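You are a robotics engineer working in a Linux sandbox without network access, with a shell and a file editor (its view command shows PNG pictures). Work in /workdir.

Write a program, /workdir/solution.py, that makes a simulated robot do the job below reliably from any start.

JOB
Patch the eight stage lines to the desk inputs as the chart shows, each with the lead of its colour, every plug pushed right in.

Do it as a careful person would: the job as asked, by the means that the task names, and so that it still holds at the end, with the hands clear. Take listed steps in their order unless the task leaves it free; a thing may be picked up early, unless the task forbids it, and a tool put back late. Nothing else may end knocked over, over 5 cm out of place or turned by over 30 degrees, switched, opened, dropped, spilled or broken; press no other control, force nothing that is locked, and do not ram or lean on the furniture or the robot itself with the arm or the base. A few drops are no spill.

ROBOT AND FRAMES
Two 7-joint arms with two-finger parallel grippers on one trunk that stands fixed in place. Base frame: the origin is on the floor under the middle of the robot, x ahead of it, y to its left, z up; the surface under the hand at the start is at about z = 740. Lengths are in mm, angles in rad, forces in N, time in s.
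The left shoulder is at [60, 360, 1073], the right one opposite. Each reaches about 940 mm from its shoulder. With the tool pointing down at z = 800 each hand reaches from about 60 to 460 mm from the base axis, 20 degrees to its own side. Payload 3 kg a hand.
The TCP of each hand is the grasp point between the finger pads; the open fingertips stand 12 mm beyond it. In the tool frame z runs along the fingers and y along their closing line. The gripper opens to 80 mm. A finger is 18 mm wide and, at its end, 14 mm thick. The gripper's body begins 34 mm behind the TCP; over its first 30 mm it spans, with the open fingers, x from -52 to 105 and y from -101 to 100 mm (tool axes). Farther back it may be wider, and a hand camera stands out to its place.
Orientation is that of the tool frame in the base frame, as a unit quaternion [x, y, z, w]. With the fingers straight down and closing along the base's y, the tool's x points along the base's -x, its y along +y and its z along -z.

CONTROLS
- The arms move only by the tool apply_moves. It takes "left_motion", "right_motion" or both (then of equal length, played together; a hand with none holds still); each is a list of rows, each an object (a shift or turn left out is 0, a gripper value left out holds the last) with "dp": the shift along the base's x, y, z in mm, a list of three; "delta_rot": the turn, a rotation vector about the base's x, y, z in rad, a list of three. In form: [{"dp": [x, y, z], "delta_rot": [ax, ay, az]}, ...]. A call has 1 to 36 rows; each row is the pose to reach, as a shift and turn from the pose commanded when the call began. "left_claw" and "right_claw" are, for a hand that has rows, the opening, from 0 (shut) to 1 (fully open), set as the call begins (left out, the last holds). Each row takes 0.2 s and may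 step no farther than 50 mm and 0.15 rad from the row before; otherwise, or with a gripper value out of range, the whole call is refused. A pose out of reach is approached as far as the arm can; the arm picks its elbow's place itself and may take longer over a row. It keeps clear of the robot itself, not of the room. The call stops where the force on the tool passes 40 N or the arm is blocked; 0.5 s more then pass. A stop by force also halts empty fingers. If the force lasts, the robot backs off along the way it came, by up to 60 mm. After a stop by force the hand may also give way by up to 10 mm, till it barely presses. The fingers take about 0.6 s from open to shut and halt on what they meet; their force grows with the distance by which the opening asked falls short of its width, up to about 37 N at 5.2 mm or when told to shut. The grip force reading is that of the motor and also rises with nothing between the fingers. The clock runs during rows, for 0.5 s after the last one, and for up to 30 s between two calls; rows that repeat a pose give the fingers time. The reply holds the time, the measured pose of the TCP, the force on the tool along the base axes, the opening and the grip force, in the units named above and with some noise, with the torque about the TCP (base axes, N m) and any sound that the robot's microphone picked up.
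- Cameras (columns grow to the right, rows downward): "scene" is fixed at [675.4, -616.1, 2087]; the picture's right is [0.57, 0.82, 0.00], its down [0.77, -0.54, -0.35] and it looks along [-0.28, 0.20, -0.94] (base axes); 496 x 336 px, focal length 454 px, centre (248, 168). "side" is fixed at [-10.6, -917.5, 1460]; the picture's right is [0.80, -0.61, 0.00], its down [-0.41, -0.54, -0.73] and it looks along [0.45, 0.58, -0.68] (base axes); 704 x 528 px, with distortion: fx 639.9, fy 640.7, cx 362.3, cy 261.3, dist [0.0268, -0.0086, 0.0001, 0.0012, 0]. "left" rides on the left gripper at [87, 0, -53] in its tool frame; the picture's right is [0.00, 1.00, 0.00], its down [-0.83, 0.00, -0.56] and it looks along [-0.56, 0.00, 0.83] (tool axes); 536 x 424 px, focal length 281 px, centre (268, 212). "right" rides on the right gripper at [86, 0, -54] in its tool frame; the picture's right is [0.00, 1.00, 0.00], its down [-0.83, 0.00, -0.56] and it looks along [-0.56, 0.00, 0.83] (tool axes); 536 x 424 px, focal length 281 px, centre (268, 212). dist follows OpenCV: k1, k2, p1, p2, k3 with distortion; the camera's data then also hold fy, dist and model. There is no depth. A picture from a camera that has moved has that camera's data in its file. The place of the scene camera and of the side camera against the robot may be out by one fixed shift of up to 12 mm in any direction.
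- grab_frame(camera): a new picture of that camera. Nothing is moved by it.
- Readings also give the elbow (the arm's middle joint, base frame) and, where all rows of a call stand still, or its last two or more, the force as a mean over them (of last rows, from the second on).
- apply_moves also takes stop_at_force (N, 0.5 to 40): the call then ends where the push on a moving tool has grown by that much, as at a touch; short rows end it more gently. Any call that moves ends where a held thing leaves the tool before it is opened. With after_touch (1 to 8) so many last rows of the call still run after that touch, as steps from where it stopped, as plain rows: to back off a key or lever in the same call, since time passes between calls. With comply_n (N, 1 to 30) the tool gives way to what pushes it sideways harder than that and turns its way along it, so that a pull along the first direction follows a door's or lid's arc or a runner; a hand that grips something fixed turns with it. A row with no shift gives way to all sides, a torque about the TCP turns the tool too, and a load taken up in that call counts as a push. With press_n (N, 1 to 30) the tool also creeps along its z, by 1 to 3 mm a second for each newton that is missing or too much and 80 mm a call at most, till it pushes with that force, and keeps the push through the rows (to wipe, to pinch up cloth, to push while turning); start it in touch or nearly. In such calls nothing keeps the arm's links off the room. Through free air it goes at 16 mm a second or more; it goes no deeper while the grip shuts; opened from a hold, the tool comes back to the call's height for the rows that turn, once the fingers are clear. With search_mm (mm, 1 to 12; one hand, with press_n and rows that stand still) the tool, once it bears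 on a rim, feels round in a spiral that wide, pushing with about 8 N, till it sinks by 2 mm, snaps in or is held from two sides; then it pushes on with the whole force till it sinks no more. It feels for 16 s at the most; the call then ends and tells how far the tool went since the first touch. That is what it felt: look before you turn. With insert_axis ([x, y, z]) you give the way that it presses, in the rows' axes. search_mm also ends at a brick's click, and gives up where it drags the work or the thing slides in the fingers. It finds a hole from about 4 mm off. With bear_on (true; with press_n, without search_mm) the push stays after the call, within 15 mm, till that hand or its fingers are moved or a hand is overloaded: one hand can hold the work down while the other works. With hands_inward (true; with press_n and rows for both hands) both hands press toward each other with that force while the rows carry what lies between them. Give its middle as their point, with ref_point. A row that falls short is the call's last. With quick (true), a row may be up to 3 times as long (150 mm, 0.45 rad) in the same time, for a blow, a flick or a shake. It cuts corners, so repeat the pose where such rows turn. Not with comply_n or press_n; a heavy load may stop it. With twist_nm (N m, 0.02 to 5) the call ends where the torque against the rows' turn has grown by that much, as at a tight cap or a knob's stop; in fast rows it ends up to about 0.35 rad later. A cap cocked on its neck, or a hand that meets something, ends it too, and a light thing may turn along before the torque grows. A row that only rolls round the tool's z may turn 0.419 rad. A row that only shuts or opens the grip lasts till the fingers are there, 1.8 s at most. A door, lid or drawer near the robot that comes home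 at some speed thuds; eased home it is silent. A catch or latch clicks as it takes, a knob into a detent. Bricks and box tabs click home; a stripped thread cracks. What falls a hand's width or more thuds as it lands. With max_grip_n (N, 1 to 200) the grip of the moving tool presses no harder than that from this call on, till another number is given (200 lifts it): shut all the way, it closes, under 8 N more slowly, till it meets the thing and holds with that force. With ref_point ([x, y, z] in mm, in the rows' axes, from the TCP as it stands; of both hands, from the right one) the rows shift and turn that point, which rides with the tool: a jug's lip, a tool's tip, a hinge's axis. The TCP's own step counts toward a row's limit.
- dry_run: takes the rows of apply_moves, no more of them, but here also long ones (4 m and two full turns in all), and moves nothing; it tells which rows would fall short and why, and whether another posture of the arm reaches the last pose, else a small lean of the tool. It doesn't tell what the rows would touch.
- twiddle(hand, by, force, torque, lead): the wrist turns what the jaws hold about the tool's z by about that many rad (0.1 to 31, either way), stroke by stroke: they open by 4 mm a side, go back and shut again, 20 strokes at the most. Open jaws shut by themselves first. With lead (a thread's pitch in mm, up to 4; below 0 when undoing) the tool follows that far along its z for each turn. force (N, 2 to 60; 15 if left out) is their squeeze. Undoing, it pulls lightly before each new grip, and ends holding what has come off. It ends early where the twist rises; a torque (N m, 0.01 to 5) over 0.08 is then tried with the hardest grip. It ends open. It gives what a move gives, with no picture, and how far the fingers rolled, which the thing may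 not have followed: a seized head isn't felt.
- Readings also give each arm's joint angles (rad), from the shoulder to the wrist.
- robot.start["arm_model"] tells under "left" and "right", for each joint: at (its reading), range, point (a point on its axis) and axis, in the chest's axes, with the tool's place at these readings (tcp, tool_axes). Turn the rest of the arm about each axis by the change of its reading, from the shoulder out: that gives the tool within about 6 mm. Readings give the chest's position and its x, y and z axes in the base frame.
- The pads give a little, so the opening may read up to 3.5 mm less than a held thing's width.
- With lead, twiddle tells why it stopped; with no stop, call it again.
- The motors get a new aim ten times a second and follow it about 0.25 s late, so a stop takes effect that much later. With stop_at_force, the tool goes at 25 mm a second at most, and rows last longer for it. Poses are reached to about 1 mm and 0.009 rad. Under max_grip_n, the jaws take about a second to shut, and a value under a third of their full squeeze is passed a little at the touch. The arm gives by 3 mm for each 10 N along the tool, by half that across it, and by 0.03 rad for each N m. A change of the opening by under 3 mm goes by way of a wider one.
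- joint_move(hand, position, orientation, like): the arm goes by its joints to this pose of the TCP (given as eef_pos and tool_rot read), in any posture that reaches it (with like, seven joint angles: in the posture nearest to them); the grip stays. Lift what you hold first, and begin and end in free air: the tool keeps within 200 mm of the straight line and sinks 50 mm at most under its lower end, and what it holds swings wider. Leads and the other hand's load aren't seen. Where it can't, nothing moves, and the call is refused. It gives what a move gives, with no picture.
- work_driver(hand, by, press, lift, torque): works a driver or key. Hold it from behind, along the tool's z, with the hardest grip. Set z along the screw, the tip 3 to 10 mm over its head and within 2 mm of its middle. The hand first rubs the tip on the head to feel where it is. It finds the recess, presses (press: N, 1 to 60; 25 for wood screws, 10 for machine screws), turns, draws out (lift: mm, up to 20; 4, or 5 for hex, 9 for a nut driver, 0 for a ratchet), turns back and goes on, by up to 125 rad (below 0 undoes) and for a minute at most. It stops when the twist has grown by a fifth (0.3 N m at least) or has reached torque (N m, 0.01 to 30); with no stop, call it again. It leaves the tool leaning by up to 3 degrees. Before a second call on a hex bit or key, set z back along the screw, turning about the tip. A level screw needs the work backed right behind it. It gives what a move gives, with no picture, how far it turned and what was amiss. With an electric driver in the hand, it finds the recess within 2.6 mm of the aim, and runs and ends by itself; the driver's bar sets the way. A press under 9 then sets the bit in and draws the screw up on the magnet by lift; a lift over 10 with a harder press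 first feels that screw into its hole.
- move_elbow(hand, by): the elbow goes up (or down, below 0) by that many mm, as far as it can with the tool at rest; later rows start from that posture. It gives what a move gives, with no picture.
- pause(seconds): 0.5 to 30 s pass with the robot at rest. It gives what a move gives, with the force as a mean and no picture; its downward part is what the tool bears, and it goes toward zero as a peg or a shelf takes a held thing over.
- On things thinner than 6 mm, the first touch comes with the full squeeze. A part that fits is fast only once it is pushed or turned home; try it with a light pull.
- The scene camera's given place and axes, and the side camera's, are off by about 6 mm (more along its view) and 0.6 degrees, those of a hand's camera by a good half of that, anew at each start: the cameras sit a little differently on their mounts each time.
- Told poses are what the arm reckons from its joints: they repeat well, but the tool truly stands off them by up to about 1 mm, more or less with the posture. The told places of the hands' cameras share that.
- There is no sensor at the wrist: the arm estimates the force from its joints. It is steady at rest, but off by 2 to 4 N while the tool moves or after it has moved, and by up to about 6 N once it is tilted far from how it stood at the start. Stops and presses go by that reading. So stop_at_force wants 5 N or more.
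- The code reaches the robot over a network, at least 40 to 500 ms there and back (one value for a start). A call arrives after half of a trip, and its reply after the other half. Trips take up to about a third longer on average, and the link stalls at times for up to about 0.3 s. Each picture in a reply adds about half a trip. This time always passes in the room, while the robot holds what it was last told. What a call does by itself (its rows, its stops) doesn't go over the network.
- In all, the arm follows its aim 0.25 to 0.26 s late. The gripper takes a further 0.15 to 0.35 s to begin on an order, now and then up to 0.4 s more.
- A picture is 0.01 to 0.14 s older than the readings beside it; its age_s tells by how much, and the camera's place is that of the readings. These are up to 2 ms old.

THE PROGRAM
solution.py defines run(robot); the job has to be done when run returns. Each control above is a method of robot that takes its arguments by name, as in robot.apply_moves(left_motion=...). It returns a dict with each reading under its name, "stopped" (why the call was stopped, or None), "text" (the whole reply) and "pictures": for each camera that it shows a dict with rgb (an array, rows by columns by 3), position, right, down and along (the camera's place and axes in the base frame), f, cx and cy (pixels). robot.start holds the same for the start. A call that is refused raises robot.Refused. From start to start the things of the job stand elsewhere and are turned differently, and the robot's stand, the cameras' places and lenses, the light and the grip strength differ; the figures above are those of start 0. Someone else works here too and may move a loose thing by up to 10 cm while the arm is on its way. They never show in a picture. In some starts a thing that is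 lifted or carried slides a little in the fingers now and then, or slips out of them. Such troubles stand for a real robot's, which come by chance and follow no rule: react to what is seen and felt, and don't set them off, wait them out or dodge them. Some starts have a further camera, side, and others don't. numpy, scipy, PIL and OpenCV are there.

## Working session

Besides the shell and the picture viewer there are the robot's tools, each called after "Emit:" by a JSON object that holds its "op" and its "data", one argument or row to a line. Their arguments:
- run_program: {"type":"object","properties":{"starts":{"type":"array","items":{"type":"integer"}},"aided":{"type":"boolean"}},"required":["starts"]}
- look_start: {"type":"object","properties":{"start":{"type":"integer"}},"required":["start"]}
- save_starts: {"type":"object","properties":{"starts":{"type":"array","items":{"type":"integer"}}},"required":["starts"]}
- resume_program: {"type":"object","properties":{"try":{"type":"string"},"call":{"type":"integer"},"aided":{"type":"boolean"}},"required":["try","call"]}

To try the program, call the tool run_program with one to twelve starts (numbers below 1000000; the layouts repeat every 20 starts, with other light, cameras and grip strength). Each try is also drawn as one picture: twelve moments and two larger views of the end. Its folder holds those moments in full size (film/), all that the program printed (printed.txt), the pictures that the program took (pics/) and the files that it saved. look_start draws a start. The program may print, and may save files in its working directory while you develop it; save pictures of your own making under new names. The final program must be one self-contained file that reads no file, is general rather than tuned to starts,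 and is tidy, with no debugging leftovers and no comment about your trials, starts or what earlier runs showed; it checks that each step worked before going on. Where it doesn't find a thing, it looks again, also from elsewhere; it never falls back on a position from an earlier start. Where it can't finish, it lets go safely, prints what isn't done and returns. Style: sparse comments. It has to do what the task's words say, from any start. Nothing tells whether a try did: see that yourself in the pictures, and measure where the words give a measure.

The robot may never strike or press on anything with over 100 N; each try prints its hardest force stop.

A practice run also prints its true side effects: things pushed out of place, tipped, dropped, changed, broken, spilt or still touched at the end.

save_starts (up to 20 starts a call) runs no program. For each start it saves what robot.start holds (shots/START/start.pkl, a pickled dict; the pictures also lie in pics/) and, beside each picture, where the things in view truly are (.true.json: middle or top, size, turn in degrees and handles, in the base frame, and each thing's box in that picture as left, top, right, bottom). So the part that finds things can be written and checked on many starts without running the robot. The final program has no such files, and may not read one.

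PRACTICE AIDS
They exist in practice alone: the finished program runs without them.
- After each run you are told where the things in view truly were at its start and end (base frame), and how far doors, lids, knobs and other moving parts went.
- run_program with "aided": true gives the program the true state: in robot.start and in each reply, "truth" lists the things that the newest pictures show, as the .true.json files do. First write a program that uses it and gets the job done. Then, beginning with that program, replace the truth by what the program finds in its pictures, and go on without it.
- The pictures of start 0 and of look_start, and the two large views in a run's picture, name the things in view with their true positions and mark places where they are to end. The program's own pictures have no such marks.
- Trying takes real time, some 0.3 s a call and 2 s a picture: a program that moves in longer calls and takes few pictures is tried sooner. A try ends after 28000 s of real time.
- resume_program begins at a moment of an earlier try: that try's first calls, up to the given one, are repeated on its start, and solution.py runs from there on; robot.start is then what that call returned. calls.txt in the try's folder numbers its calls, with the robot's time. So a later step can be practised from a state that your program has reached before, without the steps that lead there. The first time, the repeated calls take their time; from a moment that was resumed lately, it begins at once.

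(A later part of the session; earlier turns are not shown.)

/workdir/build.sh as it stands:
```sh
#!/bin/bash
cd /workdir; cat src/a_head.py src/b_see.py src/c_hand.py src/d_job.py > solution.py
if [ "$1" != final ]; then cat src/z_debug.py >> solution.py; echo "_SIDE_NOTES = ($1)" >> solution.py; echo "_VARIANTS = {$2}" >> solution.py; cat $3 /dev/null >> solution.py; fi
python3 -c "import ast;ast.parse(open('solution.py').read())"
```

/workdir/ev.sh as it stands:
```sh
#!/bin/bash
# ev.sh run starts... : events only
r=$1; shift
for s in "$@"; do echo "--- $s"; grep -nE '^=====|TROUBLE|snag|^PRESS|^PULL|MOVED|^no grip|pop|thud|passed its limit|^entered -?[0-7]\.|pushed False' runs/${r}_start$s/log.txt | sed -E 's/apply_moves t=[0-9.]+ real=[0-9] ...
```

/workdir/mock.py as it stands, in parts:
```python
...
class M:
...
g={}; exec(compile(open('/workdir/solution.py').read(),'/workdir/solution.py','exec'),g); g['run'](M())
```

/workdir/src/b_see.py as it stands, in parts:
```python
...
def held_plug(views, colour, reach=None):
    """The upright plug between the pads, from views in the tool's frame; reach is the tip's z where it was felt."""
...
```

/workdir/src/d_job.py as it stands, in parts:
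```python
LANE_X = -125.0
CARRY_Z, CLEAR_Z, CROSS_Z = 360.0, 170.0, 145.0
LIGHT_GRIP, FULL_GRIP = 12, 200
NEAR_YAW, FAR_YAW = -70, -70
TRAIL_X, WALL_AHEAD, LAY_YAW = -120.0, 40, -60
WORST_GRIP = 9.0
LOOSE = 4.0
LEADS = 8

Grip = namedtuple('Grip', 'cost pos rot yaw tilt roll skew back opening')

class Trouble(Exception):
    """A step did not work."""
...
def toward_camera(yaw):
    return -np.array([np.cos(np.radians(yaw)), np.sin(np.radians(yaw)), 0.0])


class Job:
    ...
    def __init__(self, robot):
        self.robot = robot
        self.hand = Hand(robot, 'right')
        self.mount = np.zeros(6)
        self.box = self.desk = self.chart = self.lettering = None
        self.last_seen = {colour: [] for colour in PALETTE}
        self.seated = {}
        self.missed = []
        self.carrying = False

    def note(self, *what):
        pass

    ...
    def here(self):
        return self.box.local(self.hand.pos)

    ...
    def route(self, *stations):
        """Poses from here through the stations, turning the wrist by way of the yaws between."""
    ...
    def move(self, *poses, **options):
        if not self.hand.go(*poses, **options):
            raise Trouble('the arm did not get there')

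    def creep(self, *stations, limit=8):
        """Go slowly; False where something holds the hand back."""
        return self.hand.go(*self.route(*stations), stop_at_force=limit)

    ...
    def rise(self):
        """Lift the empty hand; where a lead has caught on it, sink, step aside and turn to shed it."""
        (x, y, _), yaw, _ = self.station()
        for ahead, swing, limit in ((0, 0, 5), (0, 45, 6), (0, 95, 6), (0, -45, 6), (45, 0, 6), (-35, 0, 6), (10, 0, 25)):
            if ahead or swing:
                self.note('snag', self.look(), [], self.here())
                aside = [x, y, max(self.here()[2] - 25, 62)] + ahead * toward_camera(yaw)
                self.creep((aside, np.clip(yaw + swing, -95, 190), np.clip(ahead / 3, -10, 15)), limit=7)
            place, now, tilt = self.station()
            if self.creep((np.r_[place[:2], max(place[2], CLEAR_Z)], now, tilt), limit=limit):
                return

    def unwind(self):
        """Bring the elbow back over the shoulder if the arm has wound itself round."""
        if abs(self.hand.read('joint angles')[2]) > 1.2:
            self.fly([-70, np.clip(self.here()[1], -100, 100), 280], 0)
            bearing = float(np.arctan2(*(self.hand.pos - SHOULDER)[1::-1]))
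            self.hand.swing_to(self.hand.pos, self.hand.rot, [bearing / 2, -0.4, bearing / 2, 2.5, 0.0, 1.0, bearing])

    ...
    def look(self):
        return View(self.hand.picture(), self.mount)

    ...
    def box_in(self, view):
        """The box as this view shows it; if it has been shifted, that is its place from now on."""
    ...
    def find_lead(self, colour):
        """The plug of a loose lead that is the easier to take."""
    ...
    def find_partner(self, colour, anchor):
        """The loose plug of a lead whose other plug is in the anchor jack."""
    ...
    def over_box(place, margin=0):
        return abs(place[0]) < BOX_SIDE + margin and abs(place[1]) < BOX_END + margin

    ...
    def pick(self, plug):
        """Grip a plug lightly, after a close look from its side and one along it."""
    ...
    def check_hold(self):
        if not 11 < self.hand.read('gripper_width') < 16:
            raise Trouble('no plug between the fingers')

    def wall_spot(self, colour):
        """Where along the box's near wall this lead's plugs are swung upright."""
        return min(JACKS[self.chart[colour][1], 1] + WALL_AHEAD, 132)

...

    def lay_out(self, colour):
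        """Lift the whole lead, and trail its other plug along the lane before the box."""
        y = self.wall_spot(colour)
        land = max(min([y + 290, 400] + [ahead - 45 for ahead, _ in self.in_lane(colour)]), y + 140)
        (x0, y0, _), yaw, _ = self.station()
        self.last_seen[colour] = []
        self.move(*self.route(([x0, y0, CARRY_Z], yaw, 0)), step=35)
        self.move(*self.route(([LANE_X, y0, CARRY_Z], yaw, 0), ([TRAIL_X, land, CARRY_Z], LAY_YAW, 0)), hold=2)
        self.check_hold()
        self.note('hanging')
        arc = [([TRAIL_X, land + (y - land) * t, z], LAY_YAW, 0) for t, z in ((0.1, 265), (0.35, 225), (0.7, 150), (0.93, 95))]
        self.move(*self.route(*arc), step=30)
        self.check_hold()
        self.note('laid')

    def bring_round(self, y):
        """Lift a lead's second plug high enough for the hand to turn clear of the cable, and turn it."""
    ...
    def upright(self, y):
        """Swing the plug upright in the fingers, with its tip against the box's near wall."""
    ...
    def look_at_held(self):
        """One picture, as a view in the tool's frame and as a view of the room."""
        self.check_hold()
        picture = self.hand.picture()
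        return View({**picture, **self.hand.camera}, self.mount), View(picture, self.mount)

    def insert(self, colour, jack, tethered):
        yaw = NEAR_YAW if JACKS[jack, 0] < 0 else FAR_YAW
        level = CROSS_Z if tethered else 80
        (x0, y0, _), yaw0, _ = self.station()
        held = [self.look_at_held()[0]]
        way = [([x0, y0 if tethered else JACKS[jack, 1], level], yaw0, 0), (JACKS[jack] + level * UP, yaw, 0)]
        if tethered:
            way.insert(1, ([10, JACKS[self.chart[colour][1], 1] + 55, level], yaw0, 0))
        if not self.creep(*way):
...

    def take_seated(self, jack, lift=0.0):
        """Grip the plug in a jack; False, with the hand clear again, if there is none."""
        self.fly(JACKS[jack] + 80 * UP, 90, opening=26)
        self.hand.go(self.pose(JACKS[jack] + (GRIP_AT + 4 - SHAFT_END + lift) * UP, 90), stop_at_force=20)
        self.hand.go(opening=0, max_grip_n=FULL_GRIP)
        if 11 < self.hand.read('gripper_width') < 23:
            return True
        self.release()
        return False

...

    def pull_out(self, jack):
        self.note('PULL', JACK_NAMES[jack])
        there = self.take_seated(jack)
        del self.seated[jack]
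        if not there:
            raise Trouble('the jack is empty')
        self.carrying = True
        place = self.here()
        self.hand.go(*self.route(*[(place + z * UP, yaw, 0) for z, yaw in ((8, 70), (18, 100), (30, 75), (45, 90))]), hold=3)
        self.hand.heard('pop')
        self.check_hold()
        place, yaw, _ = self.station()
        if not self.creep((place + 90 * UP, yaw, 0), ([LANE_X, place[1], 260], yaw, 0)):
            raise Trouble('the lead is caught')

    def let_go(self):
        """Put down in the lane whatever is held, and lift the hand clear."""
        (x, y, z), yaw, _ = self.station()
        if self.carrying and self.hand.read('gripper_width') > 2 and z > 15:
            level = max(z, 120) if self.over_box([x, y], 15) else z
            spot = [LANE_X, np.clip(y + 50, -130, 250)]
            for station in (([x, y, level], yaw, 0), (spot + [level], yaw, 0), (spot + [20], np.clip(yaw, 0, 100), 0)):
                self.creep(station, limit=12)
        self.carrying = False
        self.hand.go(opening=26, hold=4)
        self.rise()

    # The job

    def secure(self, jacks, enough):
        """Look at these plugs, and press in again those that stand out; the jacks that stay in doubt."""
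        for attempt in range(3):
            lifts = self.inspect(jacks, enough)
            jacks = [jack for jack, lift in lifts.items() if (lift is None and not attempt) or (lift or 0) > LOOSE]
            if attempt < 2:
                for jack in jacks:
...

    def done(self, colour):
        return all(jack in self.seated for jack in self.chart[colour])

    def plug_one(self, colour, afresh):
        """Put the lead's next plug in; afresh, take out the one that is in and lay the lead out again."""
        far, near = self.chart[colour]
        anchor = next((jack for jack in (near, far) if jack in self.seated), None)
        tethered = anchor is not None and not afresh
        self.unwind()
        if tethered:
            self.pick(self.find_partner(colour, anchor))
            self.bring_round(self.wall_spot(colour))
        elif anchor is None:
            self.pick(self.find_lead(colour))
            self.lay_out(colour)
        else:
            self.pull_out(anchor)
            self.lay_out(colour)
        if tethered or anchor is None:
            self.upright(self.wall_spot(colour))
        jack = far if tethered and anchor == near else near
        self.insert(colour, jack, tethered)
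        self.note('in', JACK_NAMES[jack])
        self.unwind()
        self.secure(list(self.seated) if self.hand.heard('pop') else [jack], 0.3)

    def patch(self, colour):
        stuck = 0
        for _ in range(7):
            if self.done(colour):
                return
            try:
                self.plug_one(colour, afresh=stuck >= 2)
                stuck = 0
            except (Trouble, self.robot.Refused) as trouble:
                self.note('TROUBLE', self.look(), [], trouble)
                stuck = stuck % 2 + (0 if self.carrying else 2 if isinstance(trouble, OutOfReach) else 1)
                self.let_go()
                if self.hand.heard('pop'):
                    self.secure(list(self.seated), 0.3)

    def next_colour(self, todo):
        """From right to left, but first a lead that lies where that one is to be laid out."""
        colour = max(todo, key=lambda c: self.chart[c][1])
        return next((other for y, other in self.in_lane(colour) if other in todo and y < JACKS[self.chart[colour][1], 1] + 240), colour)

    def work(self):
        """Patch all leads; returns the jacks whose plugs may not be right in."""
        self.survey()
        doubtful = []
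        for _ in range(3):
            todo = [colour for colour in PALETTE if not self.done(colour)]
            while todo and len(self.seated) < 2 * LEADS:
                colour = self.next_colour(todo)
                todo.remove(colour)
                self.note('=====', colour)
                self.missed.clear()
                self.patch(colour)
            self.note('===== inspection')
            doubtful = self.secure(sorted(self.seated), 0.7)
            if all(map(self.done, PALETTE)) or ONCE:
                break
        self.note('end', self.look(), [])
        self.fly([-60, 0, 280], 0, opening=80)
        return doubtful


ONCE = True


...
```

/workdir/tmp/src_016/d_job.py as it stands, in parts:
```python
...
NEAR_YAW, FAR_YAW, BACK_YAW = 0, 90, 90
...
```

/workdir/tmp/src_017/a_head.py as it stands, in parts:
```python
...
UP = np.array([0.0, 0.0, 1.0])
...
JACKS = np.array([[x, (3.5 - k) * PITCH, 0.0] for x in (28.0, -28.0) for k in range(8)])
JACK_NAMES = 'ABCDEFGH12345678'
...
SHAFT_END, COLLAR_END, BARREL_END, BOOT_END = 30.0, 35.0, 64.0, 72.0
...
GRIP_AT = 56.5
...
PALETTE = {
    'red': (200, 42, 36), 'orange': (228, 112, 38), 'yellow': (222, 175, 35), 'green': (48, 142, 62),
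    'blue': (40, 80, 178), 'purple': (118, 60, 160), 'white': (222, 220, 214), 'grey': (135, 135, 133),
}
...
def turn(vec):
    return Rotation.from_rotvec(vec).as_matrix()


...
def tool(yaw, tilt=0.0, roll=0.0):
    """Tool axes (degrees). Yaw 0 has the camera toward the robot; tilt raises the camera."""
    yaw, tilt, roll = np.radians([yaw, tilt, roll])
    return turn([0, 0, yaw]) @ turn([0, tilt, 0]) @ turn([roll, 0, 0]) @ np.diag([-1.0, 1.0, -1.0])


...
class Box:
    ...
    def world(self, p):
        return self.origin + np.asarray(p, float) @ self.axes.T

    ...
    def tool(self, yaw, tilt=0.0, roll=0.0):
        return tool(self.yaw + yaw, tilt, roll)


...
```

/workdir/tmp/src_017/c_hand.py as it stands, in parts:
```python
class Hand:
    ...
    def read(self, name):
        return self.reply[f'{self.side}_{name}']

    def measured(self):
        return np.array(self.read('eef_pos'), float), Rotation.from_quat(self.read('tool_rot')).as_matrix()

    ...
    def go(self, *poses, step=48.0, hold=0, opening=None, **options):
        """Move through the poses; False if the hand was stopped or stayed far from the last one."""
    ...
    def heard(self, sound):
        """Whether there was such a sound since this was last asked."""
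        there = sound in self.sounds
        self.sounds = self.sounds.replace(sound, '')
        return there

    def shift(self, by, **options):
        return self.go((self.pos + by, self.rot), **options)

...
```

```bash
cd /workdir; cp -r src tmp/src_019; python3 - <<'E'
p='src/d_job.py'; s=open(p).read()
def rep(a,b,n=1):
    global s
    assert s.count(a)==n,(a,s.count(a)); s=s.replace(a,b)
rep("NEAR_YAW, FAR_YAW = -70, -70\n","NEAR_YAW, FAR_YAW, BACK_YAW = -70, 70, 35\n")
rep("LOOSE = 4.0\n","LOOSE = 4.0\nSEATED_Z = GRIP_AT + 4 - SHAFT_END\nSWEEP_R, SWEEP_FROM = 18.0, (90, 270, 0, 180, 45, 225)\n")
rep("        self.seated = {}\n","        self.seated = {}\n        self.blocked = set()\n")
rep('''        """Lift the empty hand; where a lead has caught on it, sink, step aside and turn to shed it."""''',
    '''        """Lift the hand; where a lead has caught on it, sink, step aside and turn to shed it. True if none had."""''')
rep('''now, tilt), limit=limit):
                return
''','''now, tilt), limit=limit):
                return not (ahead or swing)
        return False
''')
rep('''    def lay_out(self, colour):''','''    def lay_out(self, colour, x):''')
rep("([TRAIL_X, land, CARRY_Z], LAY_YAW, 0)","([x, land, CARRY_Z], LAY_YAW, 0)")
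rep("arc = [([TRAIL_X, land","arc = [([x, land")
a=s.index("    def insert(self"); b=s.index("    def take_seated")
s=s[:a]+'''    def carry(self, colour, jack, tethered):
        """Take the upright plug to its jack, turning the hand so that the lead's loop stands untwisted."""
        far, near = JACKS[list(self.chart[colour]), 1]
        yaw = NEAR_YAW if not tethered else FAR_YAW if far > near else BACK_YAW
        level = CROSS_Z if tethered else 80
        (x0, y0, _), yaw0, _ = self.station()
        over = (JACKS[jack] + level * UP, yaw, 0)
        if not self.creep(([x0, y0 if tethered else JACKS[jack, 1], level], yaw0, 0), over):
            self.note('snag', self.look(), [], self.here())
            self.rise()
            if not self.creep((JACKS[jack] + CROSS_Z * UP, yaw, 0)):
                raise Trouble('the lead is caught')
        for _ in range(2):
            if self.creep((JACKS[jack] + 84 * UP, yaw, 0), limit=12):
                break

    def sweep(self, mouth, rot, bearing):
        """Push cables away from a jack with the held plug, coming down beside it and circling it."""
        def beside(angle, height=2.0):
            return mouth + SWEEP_R * self.box.axes @ -toward_camera(bearing + angle) + height * UP, rot

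        self.hand.go(beside(0, 20), beside(0), *[beside(a) for a in range(180, 541, 45)], stop_at_force=7)
        self.hand.go((np.r_[self.hand.pos[:2], mouth[2] + 3], rot), (mouth + 3 * UP, rot), hold=1, stop_at_force=14)

    def enter(self, colour, jack, yaw, held, bearing):
        """Set the held plug's tip into the jack; returns the pose that has the tip level with the rim."""
        reach = None
        for attempt in range(4):
            in_hand, view = self.look_at_held()
            plug = held_plug(held + [in_hand], colour, reach)
            self.note('held', in_hand, [plug], plug.tip, round(np.degrees(plug.axis[0]), 1))
            if plug.score < 0.2 or not 46 < plug.tip[2] < 78:
                raise Trouble('the plug does not stand right in the fingers')
            rot = self.box.tool(yaw)
            rot = turn(np.cross(rot @ plug.axis, UP)) @ rot
            mouth = self.box_in(view).world(JACKS[jack]) - rot @ plug.tip
            if bearing is None or attempt:
                self.hand.go((mouth + 7 * UP, rot), hold=1, stop_at_force=14)
            else:
                self.sweep(mouth, rot, bearing)
                self.note('swept', self.look(), [], bearing)
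            self.hand.go((mouth - 12 * UP, rot), stop_at_force=10)
            depth = mouth[2] - self.hand.measured()[0][2]
            self.note('entered', round(depth, 1))
            if depth < 8.5 and attempt >= 2:
                self.hand.go(hold=2, press_n=18, search_mm=5, insert_axis=[0, 0, -1])
                depth, mouth[:2] = mouth[2] - self.hand.pos[2] - max(depth, 0), self.hand.pos[:2]
            if depth >= 8.5:
                return mouth, rot
            reach, held = plug.tip[2] - depth if -4 < depth and attempt < 2 else None, []
            self.move((mouth + 16 * UP, rot))
        raise Trouble('the plug does not find its jack')

    def push_home(self, mouth, rot):
        """Push the plug in, with a new grip if it has slid; True if it snapped home."""
        for push in (37, 41, 45):
            stopped = not self.hand.go((mouth - push * UP, rot), step=4, hold=1, stop_at_force=30)
            snapped = self.hand.heard('snap')
            if snapped or stopped or self.hand.read('force')[2] > 23:
                break
        travel = mouth - self.hand.measured()[0]
        self.note('pushed', snapped, -travel @ rot, self.hand.read('force'))
        if snapped or travel[2] < 22:
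            return snapped
        self.loosen()
        self.hand.go((np.r_[self.hand.pos[:2], self.box.origin[2] + SEATED_Z + 4], rot), stop_at_force=12)
        self.hand.go(opening=0, max_grip_n=FULL_GRIP, hold=2)
        self.hand.shift(-11 * UP, step=4, hold=1, stop_at_force=24)
        return self.hand.heard('snap')

    def draw_out(self):
        """Twist the held plug out of its jack."""
        place, yaw, _ = self.station()
        self.hand.go(*self.route(*[(place + z * UP, yaw + swing, 0) for z, swing in ((8, -20), (18, 10), (30, -15), (52, 0))]), hold=3)
        self.hand.heard('pop')
        self.check_hold()

    def seat(self, colour, jack, held):
        """Press the held plug home. A cable under its collar blocks it: then draw it out and sweep that away."""
        yaw = self.station()[1]
        self.hand.heard('snap')
        for bearing in (None, *SWEEP_FROM):
            mouth, rot = self.enter(colour, jack, yaw, held if bearing is None else [], bearing)
            snapped = self.push_home(mouth, rot)
            if snapped or (bearing == SWEEP_FROM[-1] and self.here()[2] < SEATED_Z + 6):
                self.seated[jack] = colour
                (self.blocked.discard if snapped else self.blocked.add)(jack)
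                self.note('in', JACK_NAMES[jack], snapped)
                clean = self.release()
                self.unwind()
                return clean
            self.note('blocked', self.look(), [])
            self.draw_out()
        raise Trouble('the plug does not go in')

    def loosen(self):
        self.hand.go((np.r_[self.hand.pos[:2], self.hand.measured()[0][2]], self.hand.rot), opening=20, hold=3)

    def release(self):
        """Let go of a seated plug, and lift the hand out from among the leads; True if none caught on it."""
        self.loosen()
        self.carrying = False
        pos, rot = self.hand.pos, self.hand.rot
        free = self.hand.go((pos + 28 * UP, rot), (pos + 45 * UP + 12 * rot[:, 0], rot), stop_at_force=8)
        return self.rise() and free

'''+s[b:]
rep("(GRIP_AT + 4 - SHAFT_END + lift)","(SEATED_Z + lift)")
a=s.index("    def pull_out(self"); b=s.index("    # The job")
s=s[:a]+'''    def pull_out(self, jack):
        self.note('PULL', JACK_NAMES[jack])
        there = self.take_seated(jack, 4.0 * (jack in self.blocked))
        del self.seated[jack]
        if not there:
            raise Trouble('the jack is empty')
        self.carrying = True
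        self.draw_out()

    def let_go(self):
        """Put down in the lane whatever is held, and lift the hand clear."""
        (x, y, z), yaw, _ = self.station()
        if self.carrying and self.hand.read('gripper_width') > 2 and z > 15:
            if self.over_box([x, y], 15) and not self.creep(([x, y, max(z, 120)], yaw, 0)):
                self.rise()
            (_, _, z), yaw, _ = self.station()
            spot = [LANE_X, np.clip(y + 50, -130, 250)]
            for station in ((spot + [z], yaw, 0), (spot + [20], np.clip(yaw, 0, 100), 0)):
                self.creep(station, limit=9)
        self.carrying = False
        self.hand.go(opening=26, hold=4)
        self.rise()

'''+s[b:]
a=s.index("    def done(self"); b=s.index("    def next_colour")
s=s[:a]+'''    def done(self, colour):
        return all(jack in self.seated for jack in self.chart[colour])

    def plug_one(self, colour, afresh):
        """Put the lead's next plug in; afresh, take out the one that is in and lay the lead out again."""
        far, near = self.chart[colour]
        anchor = next((jack for jack in (near, far) if jack in self.seated), None)
        tethered = anchor is not None and not afresh
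        self.unwind()
        if tethered:
            self.pick(self.find_partner(colour, anchor))
            self.bring_round(self.wall_spot(colour))
        elif anchor is None:
            self.pick(self.find_lead(colour))
            self.lay_out(colour, TRAIL_X)
        else:
            self.pull_out(anchor)
            place, yaw, _ = self.station()
            if not self.creep((place + 90 * UP, yaw, 0), ([LANE_X, place[1], 260], yaw, 0)):
                raise Trouble('the lead is caught')
            self.lay_out(colour, TRAIL_X - 25)
        if tethered or anchor is None:
            self.upright(self.wall_spot(colour))
        jack = far if tethered and anchor == near else near
        held = self.look_at_held()[0]
        self.carry(colour, jack, tethered)
        if not self.seat(colour, jack, [held]):
            self.secure([jack], 0.3)

    def reseat(self, jack):
        colour = self.seated[jack]
        self.pull_out(jack)
        self.seat(colour, jack, [])

    def attempt(self, step, *what):
        """Take a step, and clear up after it; returns the trouble that ended it and whether a plug was held then."""
        outcome = None, False
        try:
            step(*what)
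        except (Trouble, self.robot.Refused) as trouble:
            self.note('TROUBLE', self.look(), [], trouble)
            outcome = trouble, self.carrying
            self.let_go()
        if self.hand.heard('pop'):
            self.secure(list(self.seated), 0.3)
        return outcome

    def patch(self, colour):
        stuck = 0
        for _ in range(8):
            if self.done(colour):
                return
            trouble, held = self.attempt(self.plug_one, colour, stuck >= 2)
            stuck = 0 if trouble is None else stuck % 2 + (0 if held else 2 if isinstance(trouble, OutOfReach) else 1)

'''+s[b:]
rep('''            self.note('===== inspection')
            doubtful = self.secure(sorted(self.seated), 0.7)
            if all(map(self.done, PALETTE)) or ONCE:
                break
''','''            for jack in sorted(self.blocked):
                if jack in self.seated:
                    self.attempt(self.reseat, jack)
            self.note('===== inspection')
            doubtful = self.secure(sorted(self.seated), 0.7)
            if len(self.seated) >= 2 * LEADS and not self.blocked:
                break
''')
rep("        return doubtful\n\n\nONCE = True\n","        return sorted(self.blocked.union(doubtful))\n")
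open(p,'w').write(s)
E
sed -n '/def secure/,$p' src/d_job.py; cat mock.py
```

```text
    def secure(self, jacks, enough):
        """Look at these plugs, and press in again those that stand out; the jacks that stay in doubt."""
        for attempt in range(3):
            lifts = self.inspect(jacks, enough)
            jacks = [jack for jack, lift in lifts.items() if (lift is None and not attempt) or (lift or 0) > LOOSE]
            if attempt < 2:
                for jack in jacks:
                    self.press_home(jack, lifts[jack] or 0.0)
                jacks = [jack for jack in jacks if jack in self.seated]
        return jacks

    def done(self, colour):
        return all(jack in self.seated for jack in self.chart[colour])

    def plug_one(self, colour, afresh):
        """Put the lead's next plug in; afresh, take out the one that is in and lay the lead out again."""
        far, near = self.chart[colour]
        anchor = next((jack for jack in (near, far) if jack in self.seated), None)
        tethered = anchor is not None and not afresh
        self.unwind()
        if tethered:
            self.pick(self.find_partner(colour, anchor))
            self.bring_round(self.wall_spot(colour))
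        elif anchor is None:
            self.pick(self.find_lead(colour))
            self.lay_out(colour, TRAIL_X)
        else:
            self.pull_out(anchor)
            place, yaw, _ = self.station()
            if not self.creep((place + 90 * UP, yaw, 0), ([LANE_X, place[1], 260], yaw, 0)):
                raise Trouble('the lead is caught')
            self.lay_out(colour, TRAIL_X - 25)
        if tethered or anchor is None:
            self.upright(self.wall_spot(colour))
        jack = far if tethered and anchor == near else near
        held = self.look_at_held()[0]
        self.carry(colour, jack, tethered)
        if not self.seat(colour, jack, [held]):
            self.secure([jack], 0.3)

    def reseat(self, jack):
        colour = self.seated[jack]
        self.pull_out(jack)
        self.seat(colour, jack, [])

    def attempt(self, step, *what):
        """Take a step, and clear up after it; returns the trouble that ended it and whether a plug was held then."""
        outcome = None, False
        try:
            step(*what)
        except (Trouble, self.robot.Refused) as trouble:
            self.note('TROUBLE', self.look(), [], trouble)
            outcome = trouble, self.carrying
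            self.let_go()
        if self.hand.heard('pop'):
            self.secure(list(self.seated), 0.3)
        return outcome

    def patch(self, colour):
        stuck = 0
        for _ in range(8):
            if self.done(colour):
                return
            trouble, held = self.attempt(self.plug_one, colour, stuck >= 2)
            stuck = 0 if trouble is None else stuck % 2 + (0 if held else 2 if isinstance(trouble, OutOfReach) else 1)

    def next_colour(self, todo):
        """From right to left, but first a lead that lies where that one is to be laid out."""
        colour = max(todo, key=lambda c: self.chart[c][1])
        return next((other for y, other in self.in_lane(colour) if other in todo and y < JACKS[self.chart[colour][1], 1] + 240), colour)

    def work(self):
        """Patch all leads; returns the jacks whose plugs may not be right in."""
        self.survey()
        doubtful = []
        for _ in range(3):
            todo = [colour for colour in PALETTE if not self.done(colour)]
            while todo and len(self.seated) < 2 * LEADS:
                colour = self.next_colour(todo)
                todo.remove(colour)
                self.note('=====', colour)
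                self.missed.clear()
                self.patch(colour)
            for jack in sorted(self.blocked):
                if jack in self.seated:
                    self.attempt(self.reseat, jack)
            self.note('===== inspection')
            doubtful = self.secure(sorted(self.seated), 0.7)
            if len(self.seated) >= 2 * LEADS and not self.blocked:
                break
        self.note('end', self.look(), [])
        self.fly([-60, 0, 280], 0, opening=80)
        return sorted(self.blocked.union(doubtful))


def run(robot):
    job = Job(robot)
    try:
        for jack in job.work():
            print(f'Not done: the plug in jack {JACK_NAMES[jack]} may not be right in.')
    except (Trouble, robot.Refused) as trouble:
        print(f'Gave up: {trouble}.')
        if job.chart:
            job.let_go()
    left = [colour for colour in PALETTE if not (job.chart and job.done(colour))]
    print(f'Not done: the {", ".join(left)} lead.' if left else 'All eight leads are patched.')
import pickle,glob,os,sys,numpy as np
from scipy.spatial.transform import Rotation as R
lib=[]
for f in sum([glob.glob(f'/workdir/runs/{d}/*.pkl') for d in sys.argv[1:]],[]):
    o=pickle.load(open(f,'rb'))
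    if 'right' in o.get('pictures',{}): lib.append(o['pictures']['right'])
class M:
    class Refused(Exception): pass
    def __init__(s):
        s.start=pickle.load(open('/workdir/shots/0/start.pkl','rb')); s.o=dict(s.start)
    def apply_moves(s,**k):
        s.o=dict(s.o); s.o['text']='heard: snap'
        for h in('left','right'):
            if h+'_motion' in k:
                rows=k[h+'_motion']; assert 1<=len(rows)<=36
                last=(np.zeros(3),R.identity())
                for r in rows:
                    c=(np.array(r['dp']),R.from_rotvec(r['delta_rot']))
                    assert np.linalg.norm(c[0]-last[0])<=50 and (c[1]*last[1].inv()).magnitude()<=.15
                    last=c
                s.o[h+'_eef_pos']=(np.array(s.o[h+'_eef_pos'])+last[0]).tolist()
                s.o[h+'_tool_rot']=(last[1]*R.from_quat(s.o[h+'_tool_rot'])).as_quat().tolist()
                if h+'_claw' in k: s.o[h+'_gripper_width']=k[h+'_claw']*80 or 13.2
        return s.o
    def dry_run(s,**k): return dict(text='every row is in reach')
    def pause(s,**k): return s.o
    def joint_move(s,hand,position,orientation,like=None):
        s.o=dict(s.o); s.o[hand+'_eef_pos']=list(position); s.o[hand+'_tool_rot']=list(orientation); return s.o
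    def grab_frame(s,camera):
        if camera!='right': return dict(pictures={camera:s.start['pictures'][camera]})
        rot=R.from_quat(s.o['right_tool_rot']).as_matrix(); c=np.array(s.o['right_eef_pos'])+rot@[86,0,-54]; a=rot@[-.56,0,.83]
        return dict(pictures={'right':min(lib,key=lambda p:np.linalg.norm(p['position']-c)+150*np.linalg.norm(p['along']-a))})
os.makedirs('/workdir/tmp/mock',exist_ok=True); os.chdir('/workdir/tmp/mock'); os.system('rm -f n0* n1* n2*')
g={}; exec(compile(open('/workdir/solution.py').read(),'/workdir/solution.py','exec'),g); g['run'](M())
```

```bash
cd /workdir; python3 - <<'E'
p='src/d_job.py'; s=open(p).read()
def rep(a,b,n=1):
    global s
    assert s.count(a)==n,(a,s.count(a)); s=s.replace(a,b)
rep('''        place, yaw, _ = self.station()
        self.hand.go(*self.route(*[(place + z * UP, yaw + swing, 0) for z, swing in ((8, -20), (18, 10), (30, -15), (52, 0))]), hold=3)
        self.hand.heard('pop')
''','''        (place, yaw, _), sounds = self.station(), self.hand.sounds
        way = [(place + z * UP, yaw + swing, 0) for z, swing in ((8, -20), (18, 10), (30, -15), (52, 0))]
        self.hand.go(*self.route(*way), hold=3)
        self.hand.sounds = sounds
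''')
rep("self.secure(sorted(self.seated), 0.7)","self.secure(sorted(set(self.seated) - self.blocked), 0.7)")
open(p,'w').write(s)
E
./build.sh "" "" && timeout 500 python3 mock.py 006_start0 009_start0 016_start0 | tail -5; grep -cE '^in ' tmp/mock/log.txt; grep -E 'TROUBLE' tmp/mock/log.txt | cut -c1-100 | head -5
```

```text
Not done: the red, orange, yellow, green, blue, purple, white, grey lead.
real 372
0
n005_TROUBLE [] the plug does not stand right in the fingers
n010_TROUBLE [] the plug does not stand right in the fingers
n015_TROUBLE [] the plug does not stand right in the fingers
n020_TROUBLE [] the plug does not stand right in the fingers
n025_TROUBLE [] the plug does not stand right in the fingers
```

```bash
cd /workdir; python3 - <<'E'
s=open('mock.py').read()
s=s.replace("s.o['text']='heard: snap'","s.o['text']='heard: snap' if s.n%200<90 else ''; s.n+=1").replace("s.o=dict(s.start)","s.o=dict(s.start); s.n=0")
s=s.replace("g['run'](M())","g['held_plug']=lambda v,c,r=None: g['Plug']([1,0,61],[0,0,-1],.5,c); g['LEADS']=int(os.environ.get('LEADS',2)); g['run'](M())")
open('mock.py','w').write(s)
E
timeout 550 python3 mock.py 006_start0 009_start0 016_start0 | tail -5; grep -E '^in |TROUBLE|swept|PULL|PRESS|=====' tmp/mock/log.txt | cut -c1-70 | head -40
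```

```text
Not done: the red, orange, yellow, green, purple, grey lead.
real 11
===== white
in 8 True
in G True
===== blue
in 7 True
in E True
===== inspection
```

```bash
cd /workdir; sed -i 's/s.n%200<90/s.n%400<60/' mock.py; timeout 550 python3 mock.py 006_start0 009_start0 016_start0 | tail -5; grep -E '^in |TROUBLE|swept|PULL|PRESS|=====' tmp/mock/log.txt | cut -c1-70 | head -60; ./build.sh "" ""
```

```text
Not done: the red, orange, yellow, green, purple, grey lead.
real 14
===== white
in 8 True
in G True
===== blue
n015_swept [] 90
n018_swept [] 270
n021_swept [] 0
n024_swept [] 180
n027_swept [] 45
n030_swept [] 225
in 7 False
n037_swept [] 90
n040_swept [] 270
n043_swept [] 0
n046_swept [] 180
n049_swept [] 45
n052_swept [] 225
in E False
PULL E
n056_swept [] 90
n059_swept [] 270
n062_swept [] 0
n065_swept [] 180
n068_swept [] 45
n071_swept [] 225
in E False
PULL 7
n075_swept [] 90
n078_swept [] 270
n081_swept [] 0
n084_swept [] 180
n087_swept [] 45
n090_swept [] 225
in 7 False
===== inspection
PULL E
in E True
PULL 7
in 7 True
===== inspection
```

Emit:
{"op": "run_program", "data": {
  "starts": [41,45,46,42]
}}

```text
start 41: the program ran to its end; ended at 2652 s after 1147 calls; force stops 1, the hardest at 40 N; side effects: none; picture: runs/020_start41/film.png
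truly, at the start (base frame, mm): red patch lead middle [323.0, -538.0, 752.0]; red plug middle [304.0, -441.0, 756.0], turned 0.0 degrees; red plug middle [342.0, -441.0, 756.0], turned -180.0 degrees; orange patch lead middle [478.0, 98.0, 752.0]; orange plug middle [460.0, 1.0, 756.0], turned -179.0 degrees; orange plug middle [498.0, 1.0, 756.0], turned -1.0 degrees; green patch lead middle [558.0, -537.0, 752.0]; green plug middle [538.0, -441.0, 756.0], turned -2.0 degrees; green plug middle [576.0, -441.0, 756.0], turned -1.0 degrees; purple patch lead middle [402.0, -538.0, 752.0]; purple plug middle [382.0, -441.0, 756.0], turned -180.0 degrees; purple plug middle [420.0, -441.0, 756.0], turned 0.0 degrees; blue patch lead middle [557.0, 98.0, 752.0]; blue plug middle [538.0, 1.0, 756.0], turned 0.0 degrees; blue plug middle [576.0, 1.0, 756.0], turned -180.0 degrees; yellow patch lead middle [322.0, 98.0, 752.0]
truly, at the end (base frame, mm): red patch lead middle [442.0, -91.0, 850.0]; red plug middle [484.0, -92.0, 803.0], turned -87.0 degrees; red plug middle [420.0, -104.0, 803.0], turned 105.0 degrees; orange patch lead middle [447.0, -73.0, 863.0]; orange plug middle [472.0, -124.0, 804.0], turned -61.0 degrees; orange plug middle [432.0, -73.0, 803.0], turned -105.0 degrees; green patch lead middle [441.0, -169.0, 837.0]; green plug middle [384.0, -200.0, 803.0], turned 73.0 degrees; green plug middle [460.0, -156.0, 803.0], turned -116.0 degrees; purple patch lead middle [440.0, -137.0, 834.0]; purple plug middle [408.0, -136.0, 803.0], turned 104.0 degrees; purple plug middle [449.0, -188.0, 803.0], turned 148.0 degrees; blue patch lead middle [270.0, -221.0, 772.0]; blue plug middle [327.0, -251.0, 804.0], turned 29.0 degrees; blue plug middle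 [334.0, -137.0, 756.0], turned 140.0 degrees; yellow patch lead middle [388.0, -205.0, 870.0]
Not done: the blue lead.
real 4829

start 45: the program ran to its end; ended at 1598 s after 705 calls; force stops 0; side effects: none; picture: runs/020_start45/film.png
truly, at the start (base frame, mm): red patch lead middle [373.0, -488.0, 752.0]; red plug middle [354.0, -391.0, 756.0], turned 0.0 degrees; red plug middle [392.0, -391.0, 756.0], turned -180.0 degrees; orange patch lead middle [528.0, 148.0, 752.0]; orange plug middle [510.0, 51.0, 756.0], turned -179.0 degrees; orange plug middle [548.0, 51.0, 756.0], turned -1.0 degrees; green patch lead middle [608.0, -487.0, 752.0]; green plug middle [588.0, -391.0, 756.0], turned -2.0 degrees; green plug middle [626.0, -391.0, 756.0], turned -1.0 degrees; purple patch lead middle [452.0, -487.0, 752.0]; purple plug middle [432.0, -391.0, 756.0], turned -180.0 degrees; purple plug middle [470.0, -391.0, 756.0], turned 0.0 degrees; blue patch lead middle [607.0, 148.0, 752.0]; blue plug middle [588.0, 51.0, 756.0], turned 0.0 degrees; blue plug middle [626.0, 51.0, 756.0], turned -180.0 degrees; yellow patch lead middle [372.0, 148.0, 752.0]
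truly, at the end (base frame, mm): red patch lead middle [522.0, -105.0, 858.0]; red plug middle [539.0, -51.0, 804.0], turned 85.0 degrees; red plug middle [483.0, -85.0, 803.0], turned 126.0 degrees; orange patch lead middle [484.0, -91.0, 864.0]; orange plug middle [483.0, -51.0, 803.0], turned -84.0 degrees; orange plug middle [539.0, -85.0, 803.0], turned 79.0 degrees; green patch lead middle [525.0, -168.0, 835.0]; green plug middle [483.0, -187.0, 803.0], turned 106.0 degrees; green plug middle [538.0, -119.0, 804.0], turned -125.0 degrees; purple patch lead middle [498.0, -172.0, 830.0]; purple plug middle [538.0, -153.0, 803.0], turned -103.0 degrees; purple plug middle [482.0, -119.0, 803.0], turned 127.0 degrees; blue patch lead middle [503.0, -203.0, 822.0]; blue plug middle [482.0, -255.0, 803.0], turned -85.0 degrees; blue plug middle [539.0, -187.0, 803.0], turned 107.0 degrees; yellow patch lead middle [525.0, -197.0, 837.0]
All eight leads are patched.
real 4516

start 46: the program ran to its end; ended at 1228 s after 524 calls; force stops 0; side effects: none; picture: runs/020_start46/film.png
truly, at the start (base frame, mm): red patch lead middle [373.0, -588.0, 752.0]; red plug middle [354.0, -491.0, 756.0], turned 0.0 degrees; red plug middle [392.0, -491.0, 756.0], turned -180.0 degrees; orange patch lead middle [528.0, 48.0, 752.0]; orange plug middle [510.0, -49.0, 756.0], turned -179.0 degrees; orange plug middle [548.0, -49.0, 756.0], turned -1.0 degrees; green patch lead middle [608.0, -587.0, 752.0]; green plug middle [588.0, -491.0, 756.0], turned -2.0 degrees; green plug middle [626.0, -491.0, 756.0], turned -1.0 degrees; purple patch lead middle [452.0, -587.0, 752.0]; purple plug middle [432.0, -491.0, 756.0], turned -180.0 degrees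; purple plug middle [470.0, -491.0, 756.0], turned 0.0 degrees; blue patch lead middle [607.0, 48.0, 752.0]; blue plug middle [588.0, -49.0, 756.0], turned 0.0 degrees; blue plug middle [626.0, -49.0, 756.0], turned -180.0 degrees; yellow patch lead middle [372.0, 48.0, 752.0]
truly, at the end (base frame, mm): red patch lead middle [493.0, -145.0, 839.0]; red plug middle [539.0, -151.0, 803.0], turned -66.0 degrees; red plug middle [483.0, -185.0, 803.0], turned 96.0 degrees; orange patch lead middle [488.0, -195.0, 850.0]; orange plug middle [483.0, -151.0, 803.0], turned -84.0 degrees; orange plug middle [539.0, -185.0, 803.0], turned 80.0 degrees; green patch lead middle [536.0, -260.0, 840.0]; green plug middle [483.0, -287.0, 803.0], turned 93.0 degrees; green plug middle [539.0, -219.0, 803.0], turned -97.0 degrees; purple patch lead middle [496.0, -273.0, 857.0]; purple plug middle [539.0, -253.0, 803.0], turned -101.0 degrees; purple plug middle [483.0, -219.0, 803.0], turned 126.0 degrees; blue patch lead middle [503.0, -300.0, 825.0]; blue plug middle [483.0, -355.0, 803.0], turned -85.0 degrees; blue plug middle [539.0, -287.0, 803.0], turned 114.0 degrees; yellow patch lead middle [529.0, -301.0, 838.0]
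All eight leads are patched.
real 2984

start 42: the program ran to its end; ended at 1296 s after 562 calls; force stops 5, the hardest at 40 N; side effects: none; picture: runs/020_start42/film.png
truly, at the start (base frame, mm): red patch lead middle [323.0, -638.0, 752.0]; red plug middle [304.0, -541.0, 756.0], turned 0.0 degrees; red plug middle [342.0, -541.0, 756.0], turned -180.0 degrees; orange patch lead middle [478.0, -2.0, 752.0]; orange plug middle [460.0, -99.0, 756.0], turned -179.0 degrees; orange plug middle [498.0, -99.0, 756.0], turned -1.0 degrees; green patch lead middle [558.0, -637.0, 752.0]; green plug middle [538.0, -541.0, 756.0], turned -2.0 degrees; green plug middle [576.0, -541.0, 756.0], turned -1.0 degrees; purple patch lead middle [402.0, -638.0, 752.0]; purple plug middle [382.0, -541.0, 756.0], turned -180.0 degrees; purple plug middle [420.0, -541.0, 756.0], turned 0.0 degrees; blue patch lead middle [557.0, -2.0, 752.0]; blue plug middle [538.0, -99.0, 756.0], turned 0.0 degrees; blue plug middle [576.0, -99.0, 756.0], turned -180.0 degrees; yellow patch lead middle [322.0, -2.0, 752.0]
truly, at the end (base frame, mm): red patch lead middle [451.0, -221.0, 854.0]; red plug middle [489.0, -201.0, 803.0], turned -66.0 degrees; red plug middle [433.0, -235.0, 803.0], turned 126.0 degrees; orange patch lead middle [433.0, -234.0, 868.0]; orange plug middle [433.0, -201.0, 803.0], turned -85.0 degrees; orange plug middle [489.0, -235.0, 804.0], turned 80.0 degrees; green patch lead middle [493.0, -314.0, 856.0]; green plug middle [433.0, -337.0, 804.0], turned 94.0 degrees; green plug middle [489.0, -269.0, 803.0], turned -96.0 degrees; purple patch lead middle [438.0, -317.0, 859.0]; purple plug middle [489.0, -303.0, 803.0],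 turned -101.0 degrees; purple plug middle [433.0, -269.0, 803.0], turned 96.0 degrees; blue patch lead middle [446.0, -342.0, 844.0]; blue plug middle [433.0, -405.0, 803.0], turned -55.0 degrees; blue plug middle [489.0, -337.0, 803.0], turned 83.0 degrees; yellow patch lead middle [487.0, -344.0, 842.0]
All eight leads are patched.
real 3116
```

```bash
cd /workdir; sed -i 's/|pushed False/|pushed False|swept/' ev.sh; W=90 ./ev.sh 020 41 45 46 42
```

```text
--- 41

11:===== white | 57:no grip Grip(cost=np.float64(13.961757428351994), pos=([ 289.6, -299.2, 765.6]), rot=([ | 60:n008_TROUBLE [] the plug lies where the hand cannot grip it | 63:PULL 8 | 68: #60 rows=16 p=[ -27.1 -118.7 83.1] F=[-0.1, -0.3, -1.0] w=13.2 heard: pop | 81:entered -0.3 | 94:n011_snag [] [ -31.8 -108.1 141.6] | 109:no grip Grip(cost=np.float64(19.34556875001005), pos=([ 360.5, -250.3, 764.7]), rot=([ | 112:n016_TROUBLE [] the plug lies where the hand cannot grip it | 115:PULL 8 | 120: #98 rows=16 p=[ -27.9 -118.8 82.8] F=[0.9, -1.1, -2.9] w=13.2 heard: pop | 133:entered 0.2 | 138:entered -0.2 | 
185:===== blue | 231:no grip Grip(cost=np.float64(16.62592368201472), pos=([ 357.3, -151.4, 766.5]), rot=([ | 234:n031_TROUBLE [] the plug lies where the hand cannot grip it | 237:PULL 7 | 242: #191 rows=16 p=[-27.1 -84.2 82.3] F=[0.2, 0.2, -0.7] w=14.6 heard: pop | 244:n032_TROUBLE [] the lead is caught | 250:n033_snag [] [-124.7 -35.4 119.6] | 255:BOX MOVED [-43.8 25.6 0. ] -20.23260304016909 | 262:no grip Grip(cost=np.float64(16.921716549161445), pos=([ 319.4, -151. , 767.2]), rot=( | 265:n037_TROUBLE [] the plug lies where the hand cannot grip it | 276:no grip Grip(cost=np.float64(16.95531889487319), pos=([ 319.3, -151.1, 767.2]), rot=([ | 279:n041_TROUBLE [] the plug lies where the hand cannot grip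 it | 302:n049_TROUBLE [] the plug is not where it was seen | 325:n057_TROUBLE [] the plug is not where it was seen | 351:n066_TROUBLE [] the plug is not where it was seen | 
354:===== yellow | 367: #288 rows=12 p=[-144.3 177.1 213.9] F=[-0.3, 0.7, -1.8] w=0.0 heard: thud stopped in  | 368:n070_TROUBLE [] the arm did not get there | 382:no grip Grip(cost=np.float64(7.119324012987845), pos=([339.3, 19.3, 763.8]), rot=([[ 0 | 385:n074_TROUBLE [] the plug lies where the hand cannot grip it | 398:no grip Grip(cost=np.float64(11.318694811103635), pos=([309.7, 19.4, 762.4]), rot=([[  | 401:n078_TROUBLE [] the plug lies where the hand cannot grip it | 416:no grip Grip(cost=np.float64(7.152624332219073), pos=([339. , 19.2, 763.7]), rot=([[ 0 | 419:n082_TROUBLE [] the plug lies where the hand cannot grip it | 432:no grip Grip(cost=np.float64(11.560710806253182), pos=([309.5, 19.4, 762.3]), rot=([[  | 435:n086_TROUBLE [] the plug lies where the hand cannot grip it | 460:n094_TROUBLE [] the plug is not where it was seen | 485:n103_TROUBLE [] the lead is not in sight | 508:n111_TROUBLE [] the plug is not where it was seen | 
511:===== grey | 523: #409 rows=1 p=[ 133.8 -235. -35.6] F=[0.5, 1.8, 0.1] w=13.2 stop1 passed its limit at | 584:n120_snag [] [ 25.7 -118.6 70.7] | 
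603:===== green | 674:n134_snag [] [24.8 45.7 68.6] | 
681:===== purple | 710:entered -0.9 | 
758:===== red | 793:n149_snag [] [-31.9 94.4 137.9] | 
834:===== orange | 898:entered -0.3 | 
911:===== inspection | 
978:===== blue | 987:no grip Grip(cost=np.float64(29.94774994332778), pos=([ 319.6, -151.6, 766.6]), rot=([ | 990:n185_TROUBLE [] the plug lies where the hand cannot grip it | 1001:no grip Grip(cost=np.float64(28.966209828261814), pos=([ 319.6, -151.9, 766.5]), rot= | 1004:n189_TROUBLE [] the plug lies where the hand cannot grip it | 1029:n197_TROUBLE [] the plug is not where it was seen | 1052:n205_TROUBLE [] the plug is not where it was seen | 1078:n214_TROUBLE [] the plug is not where it was seen | 1104:n223_TROUBLE [] the plug is not where it was seen | 1129:n232_TROUBLE [] the lead is not in sight | 1154:n241_TROUBLE [] the lead is not in sight | 
1157:===== yellow | 1187:entered 2.6 | 1195:pushed False [ 2.7 -0.5 19.6] [-3.2, 4.9, -1.8] | 1202:n249_swept [] 90 | 1204:entered 1.4 | 1245:entered 1.1 | 1253:pushed False [ 1.9 -0.3 27.4] [-6.1, -5.3, 27.5] | 
1262:===== inspection | 
1319:===== blue | 1328:no grip Grip(cost=np.float64(27.660240740579475), pos=([ 317.7, -153.2, 767.7]), rot= | 1331:n273_TROUBLE [] the plug lies where the hand cannot grip it | 1342:no grip Grip(cost=np.float64(28.749510228169335), pos=([ 317.6, -153.4, 767.7]), rot= | 1345:n277_TROUBLE [] the plug lies where the hand cannot grip it | 1368:n285_TROUBLE [] the plug is not where it was seen | 1391:n293_TROUBLE [] the plug is not where it was seen | 1417:n302_TROUBLE [] the plug is not where it was seen | 1443:n311_TROUBLE [] the plug is not where it was seen | 1468:n320_TROUBLE [] the lead is not in sight | 1493:n329_TROUBLE [] the lead is not in sight | 
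1496:===== inspection | 
--- 45

11:===== white | 74:entered 0.5 | 80:entered 1.3 | 
93:===== blue | 
164:===== yellow | 
235:===== grey | 304:n035_snag [] [ 21.2 -121.4 71.6] | 307:n036_snag [] [ 20.2 -123. 71.6] | 310:n037_snag [] [ 20.2 -122.8 72.4] | 313:n038_snag [] [ 21.4 -121. 96.1] | 316:n039_snag [] [ -1.6 -135.9 87.8] | 
323:===== green | 354:pushed False [ 2.5 0.9 27.2] [-4.6, 1.2, 25.7] | 365:n047_swept [] 90 | 367:entered -0.4 | 373:entered 0.6 | 379:entered 0.3 | 383:pushed False [-0.3 0.5 31.7] [-5.3, 2.3, 24.9] | 394:n052_swept [] 270 | 396:entered 0.1 | 405:pushed False [-0.1 0.5 31.4] [-3.3, -1.0, 26.8] | 416:n056_swept [] 0 | 420:pushed False [ 0.5 0.4 27.8] [-4.7, 2.7, 25.1] | 431:n059_swept [] 180 | 436:pushed False [-0.4 0.2 32. ] [-3.1, -2.1, 25.3] | 447:n062_swept [] 45 | 452:pushed False [-0.3 0.4 31.7] [-3.7, -0.3, 24.1] | 463:n065_swept [] 225 | 467:pushed False [-0.9 0.7 28.7] [-4.8, 0.1, 23.4] | 
511:===== purple | 
580:===== red | 629:n085_TROUBLE [] the lead is caught | 
664:===== orange | 735:PULL 5 | 747:pushed False [-0.5 -0.8 23.6] [-1.9, -0.7, 5.5] | 758:n101_swept [] 90 | 762:pushed False [ 0.1 -1.4 24.1] [-2.9, 0.0, 6.5] | 773:n104_swept [] 270 | 777:pushed False [ 0.3 -1.2 26.9] [-6.6, -1.0, 24.4] | 788:n107_swept [] 0 | 793:pushed False [-0.7 -1.6 31.6] [-5.0, 0.1, 24.6] | 804:n110_swept [] 180 | 808:pushed False [-0.8 -1.3 27.3] [-4.5, -1.9, 23.1] | 819:n113_swept [] 45 | 824:pushed False [ 0.4 -1.7 30.4] [-7.0, -2.1, 27.5] | 835:n116_swept [] 225 | 
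844:===== inspection | 894:PRESS E 0.0 | 
--- 46

11:===== white | 79:n009_snag [] [ 21.8 -94. 77.2] | 
88:===== blue | 
160:===== yellow | 
231:===== grey | 302:n035_snag [] [ 23. -119.3 68.2] | 
309:===== green | 342:pushed False [-0.5 -0.1 33.6] [-3.6, -4.1, 28.2] | 353:n043_swept [] 90 | 358:pushed False [-1.6 -0.1 31.2] [-7.4, -2.8, 32.4] | 369:n046_swept [] 270 | 373:pushed False [-0.9 0.1 29.7] [-3.6, -3.3, 24.6] | 384:n049_swept [] 0 | 386:entered 3.0 | 
434:===== purple | 
505:===== red | 
574:===== orange | 
645:===== inspection | 
--- 42

11:===== white | 57:no grip Grip(cost=np.float64(10.540767911918111), pos=([ 360.5, -263.8, 771.7]), rot=([ | 60:n008_TROUBLE [] the plug lies where the hand cannot grip it | 63:PULL 8 | 68: #60 rows=16 p=[ -27.8 -118.5 82.7] F=[2.1, -0.5, -1.7] w=13.0 heard: pop | 
123:===== blue | 135: #112 rows=1 p=[ 78.8 240.9 -34.7] F=[-0.8, -1.5, 0.6] w=17.9 stop1 passed its limit a | 
195:===== yellow | 257:entered 0.4 | 270:n031_snag [] [ 25.4 -50.9 64.8] | 
277:===== grey | 306:entered -0.7 | 
358:===== green | 389:pushed False [ 1.1 -0.7 28.3] [-6.4, 2.6, 23.3] | 400:n049_swept [] 90 | 437:entered 1.0 | 
450:===== purple | 461: #357 rows=4 p=[ -40. -239.5 -34.8] F=[-0.2, -3.6, -1.4] w=25.6 stop4 passed its limit | 
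521:===== red | 533: #412 rows=1 p=[-118.5 -240.7 -34.9] F=[1.8, -1.9, -0.9] w=13.8 stop1 passed its limit | 569: #439 rows=1 p=[-125.1 226.1 -34.3] F=[1.0, -1.2, 0.0] w=13.4 stop1 passed its limit a | 584:entered 3.3 | 
596:===== orange | 644: #497 rows=4 p=[-120.6 279. -35. ] F=[0.2, -0.6, -0.8] w=41.9 stop4 passed its limit a | 
667:===== inspection | 
```

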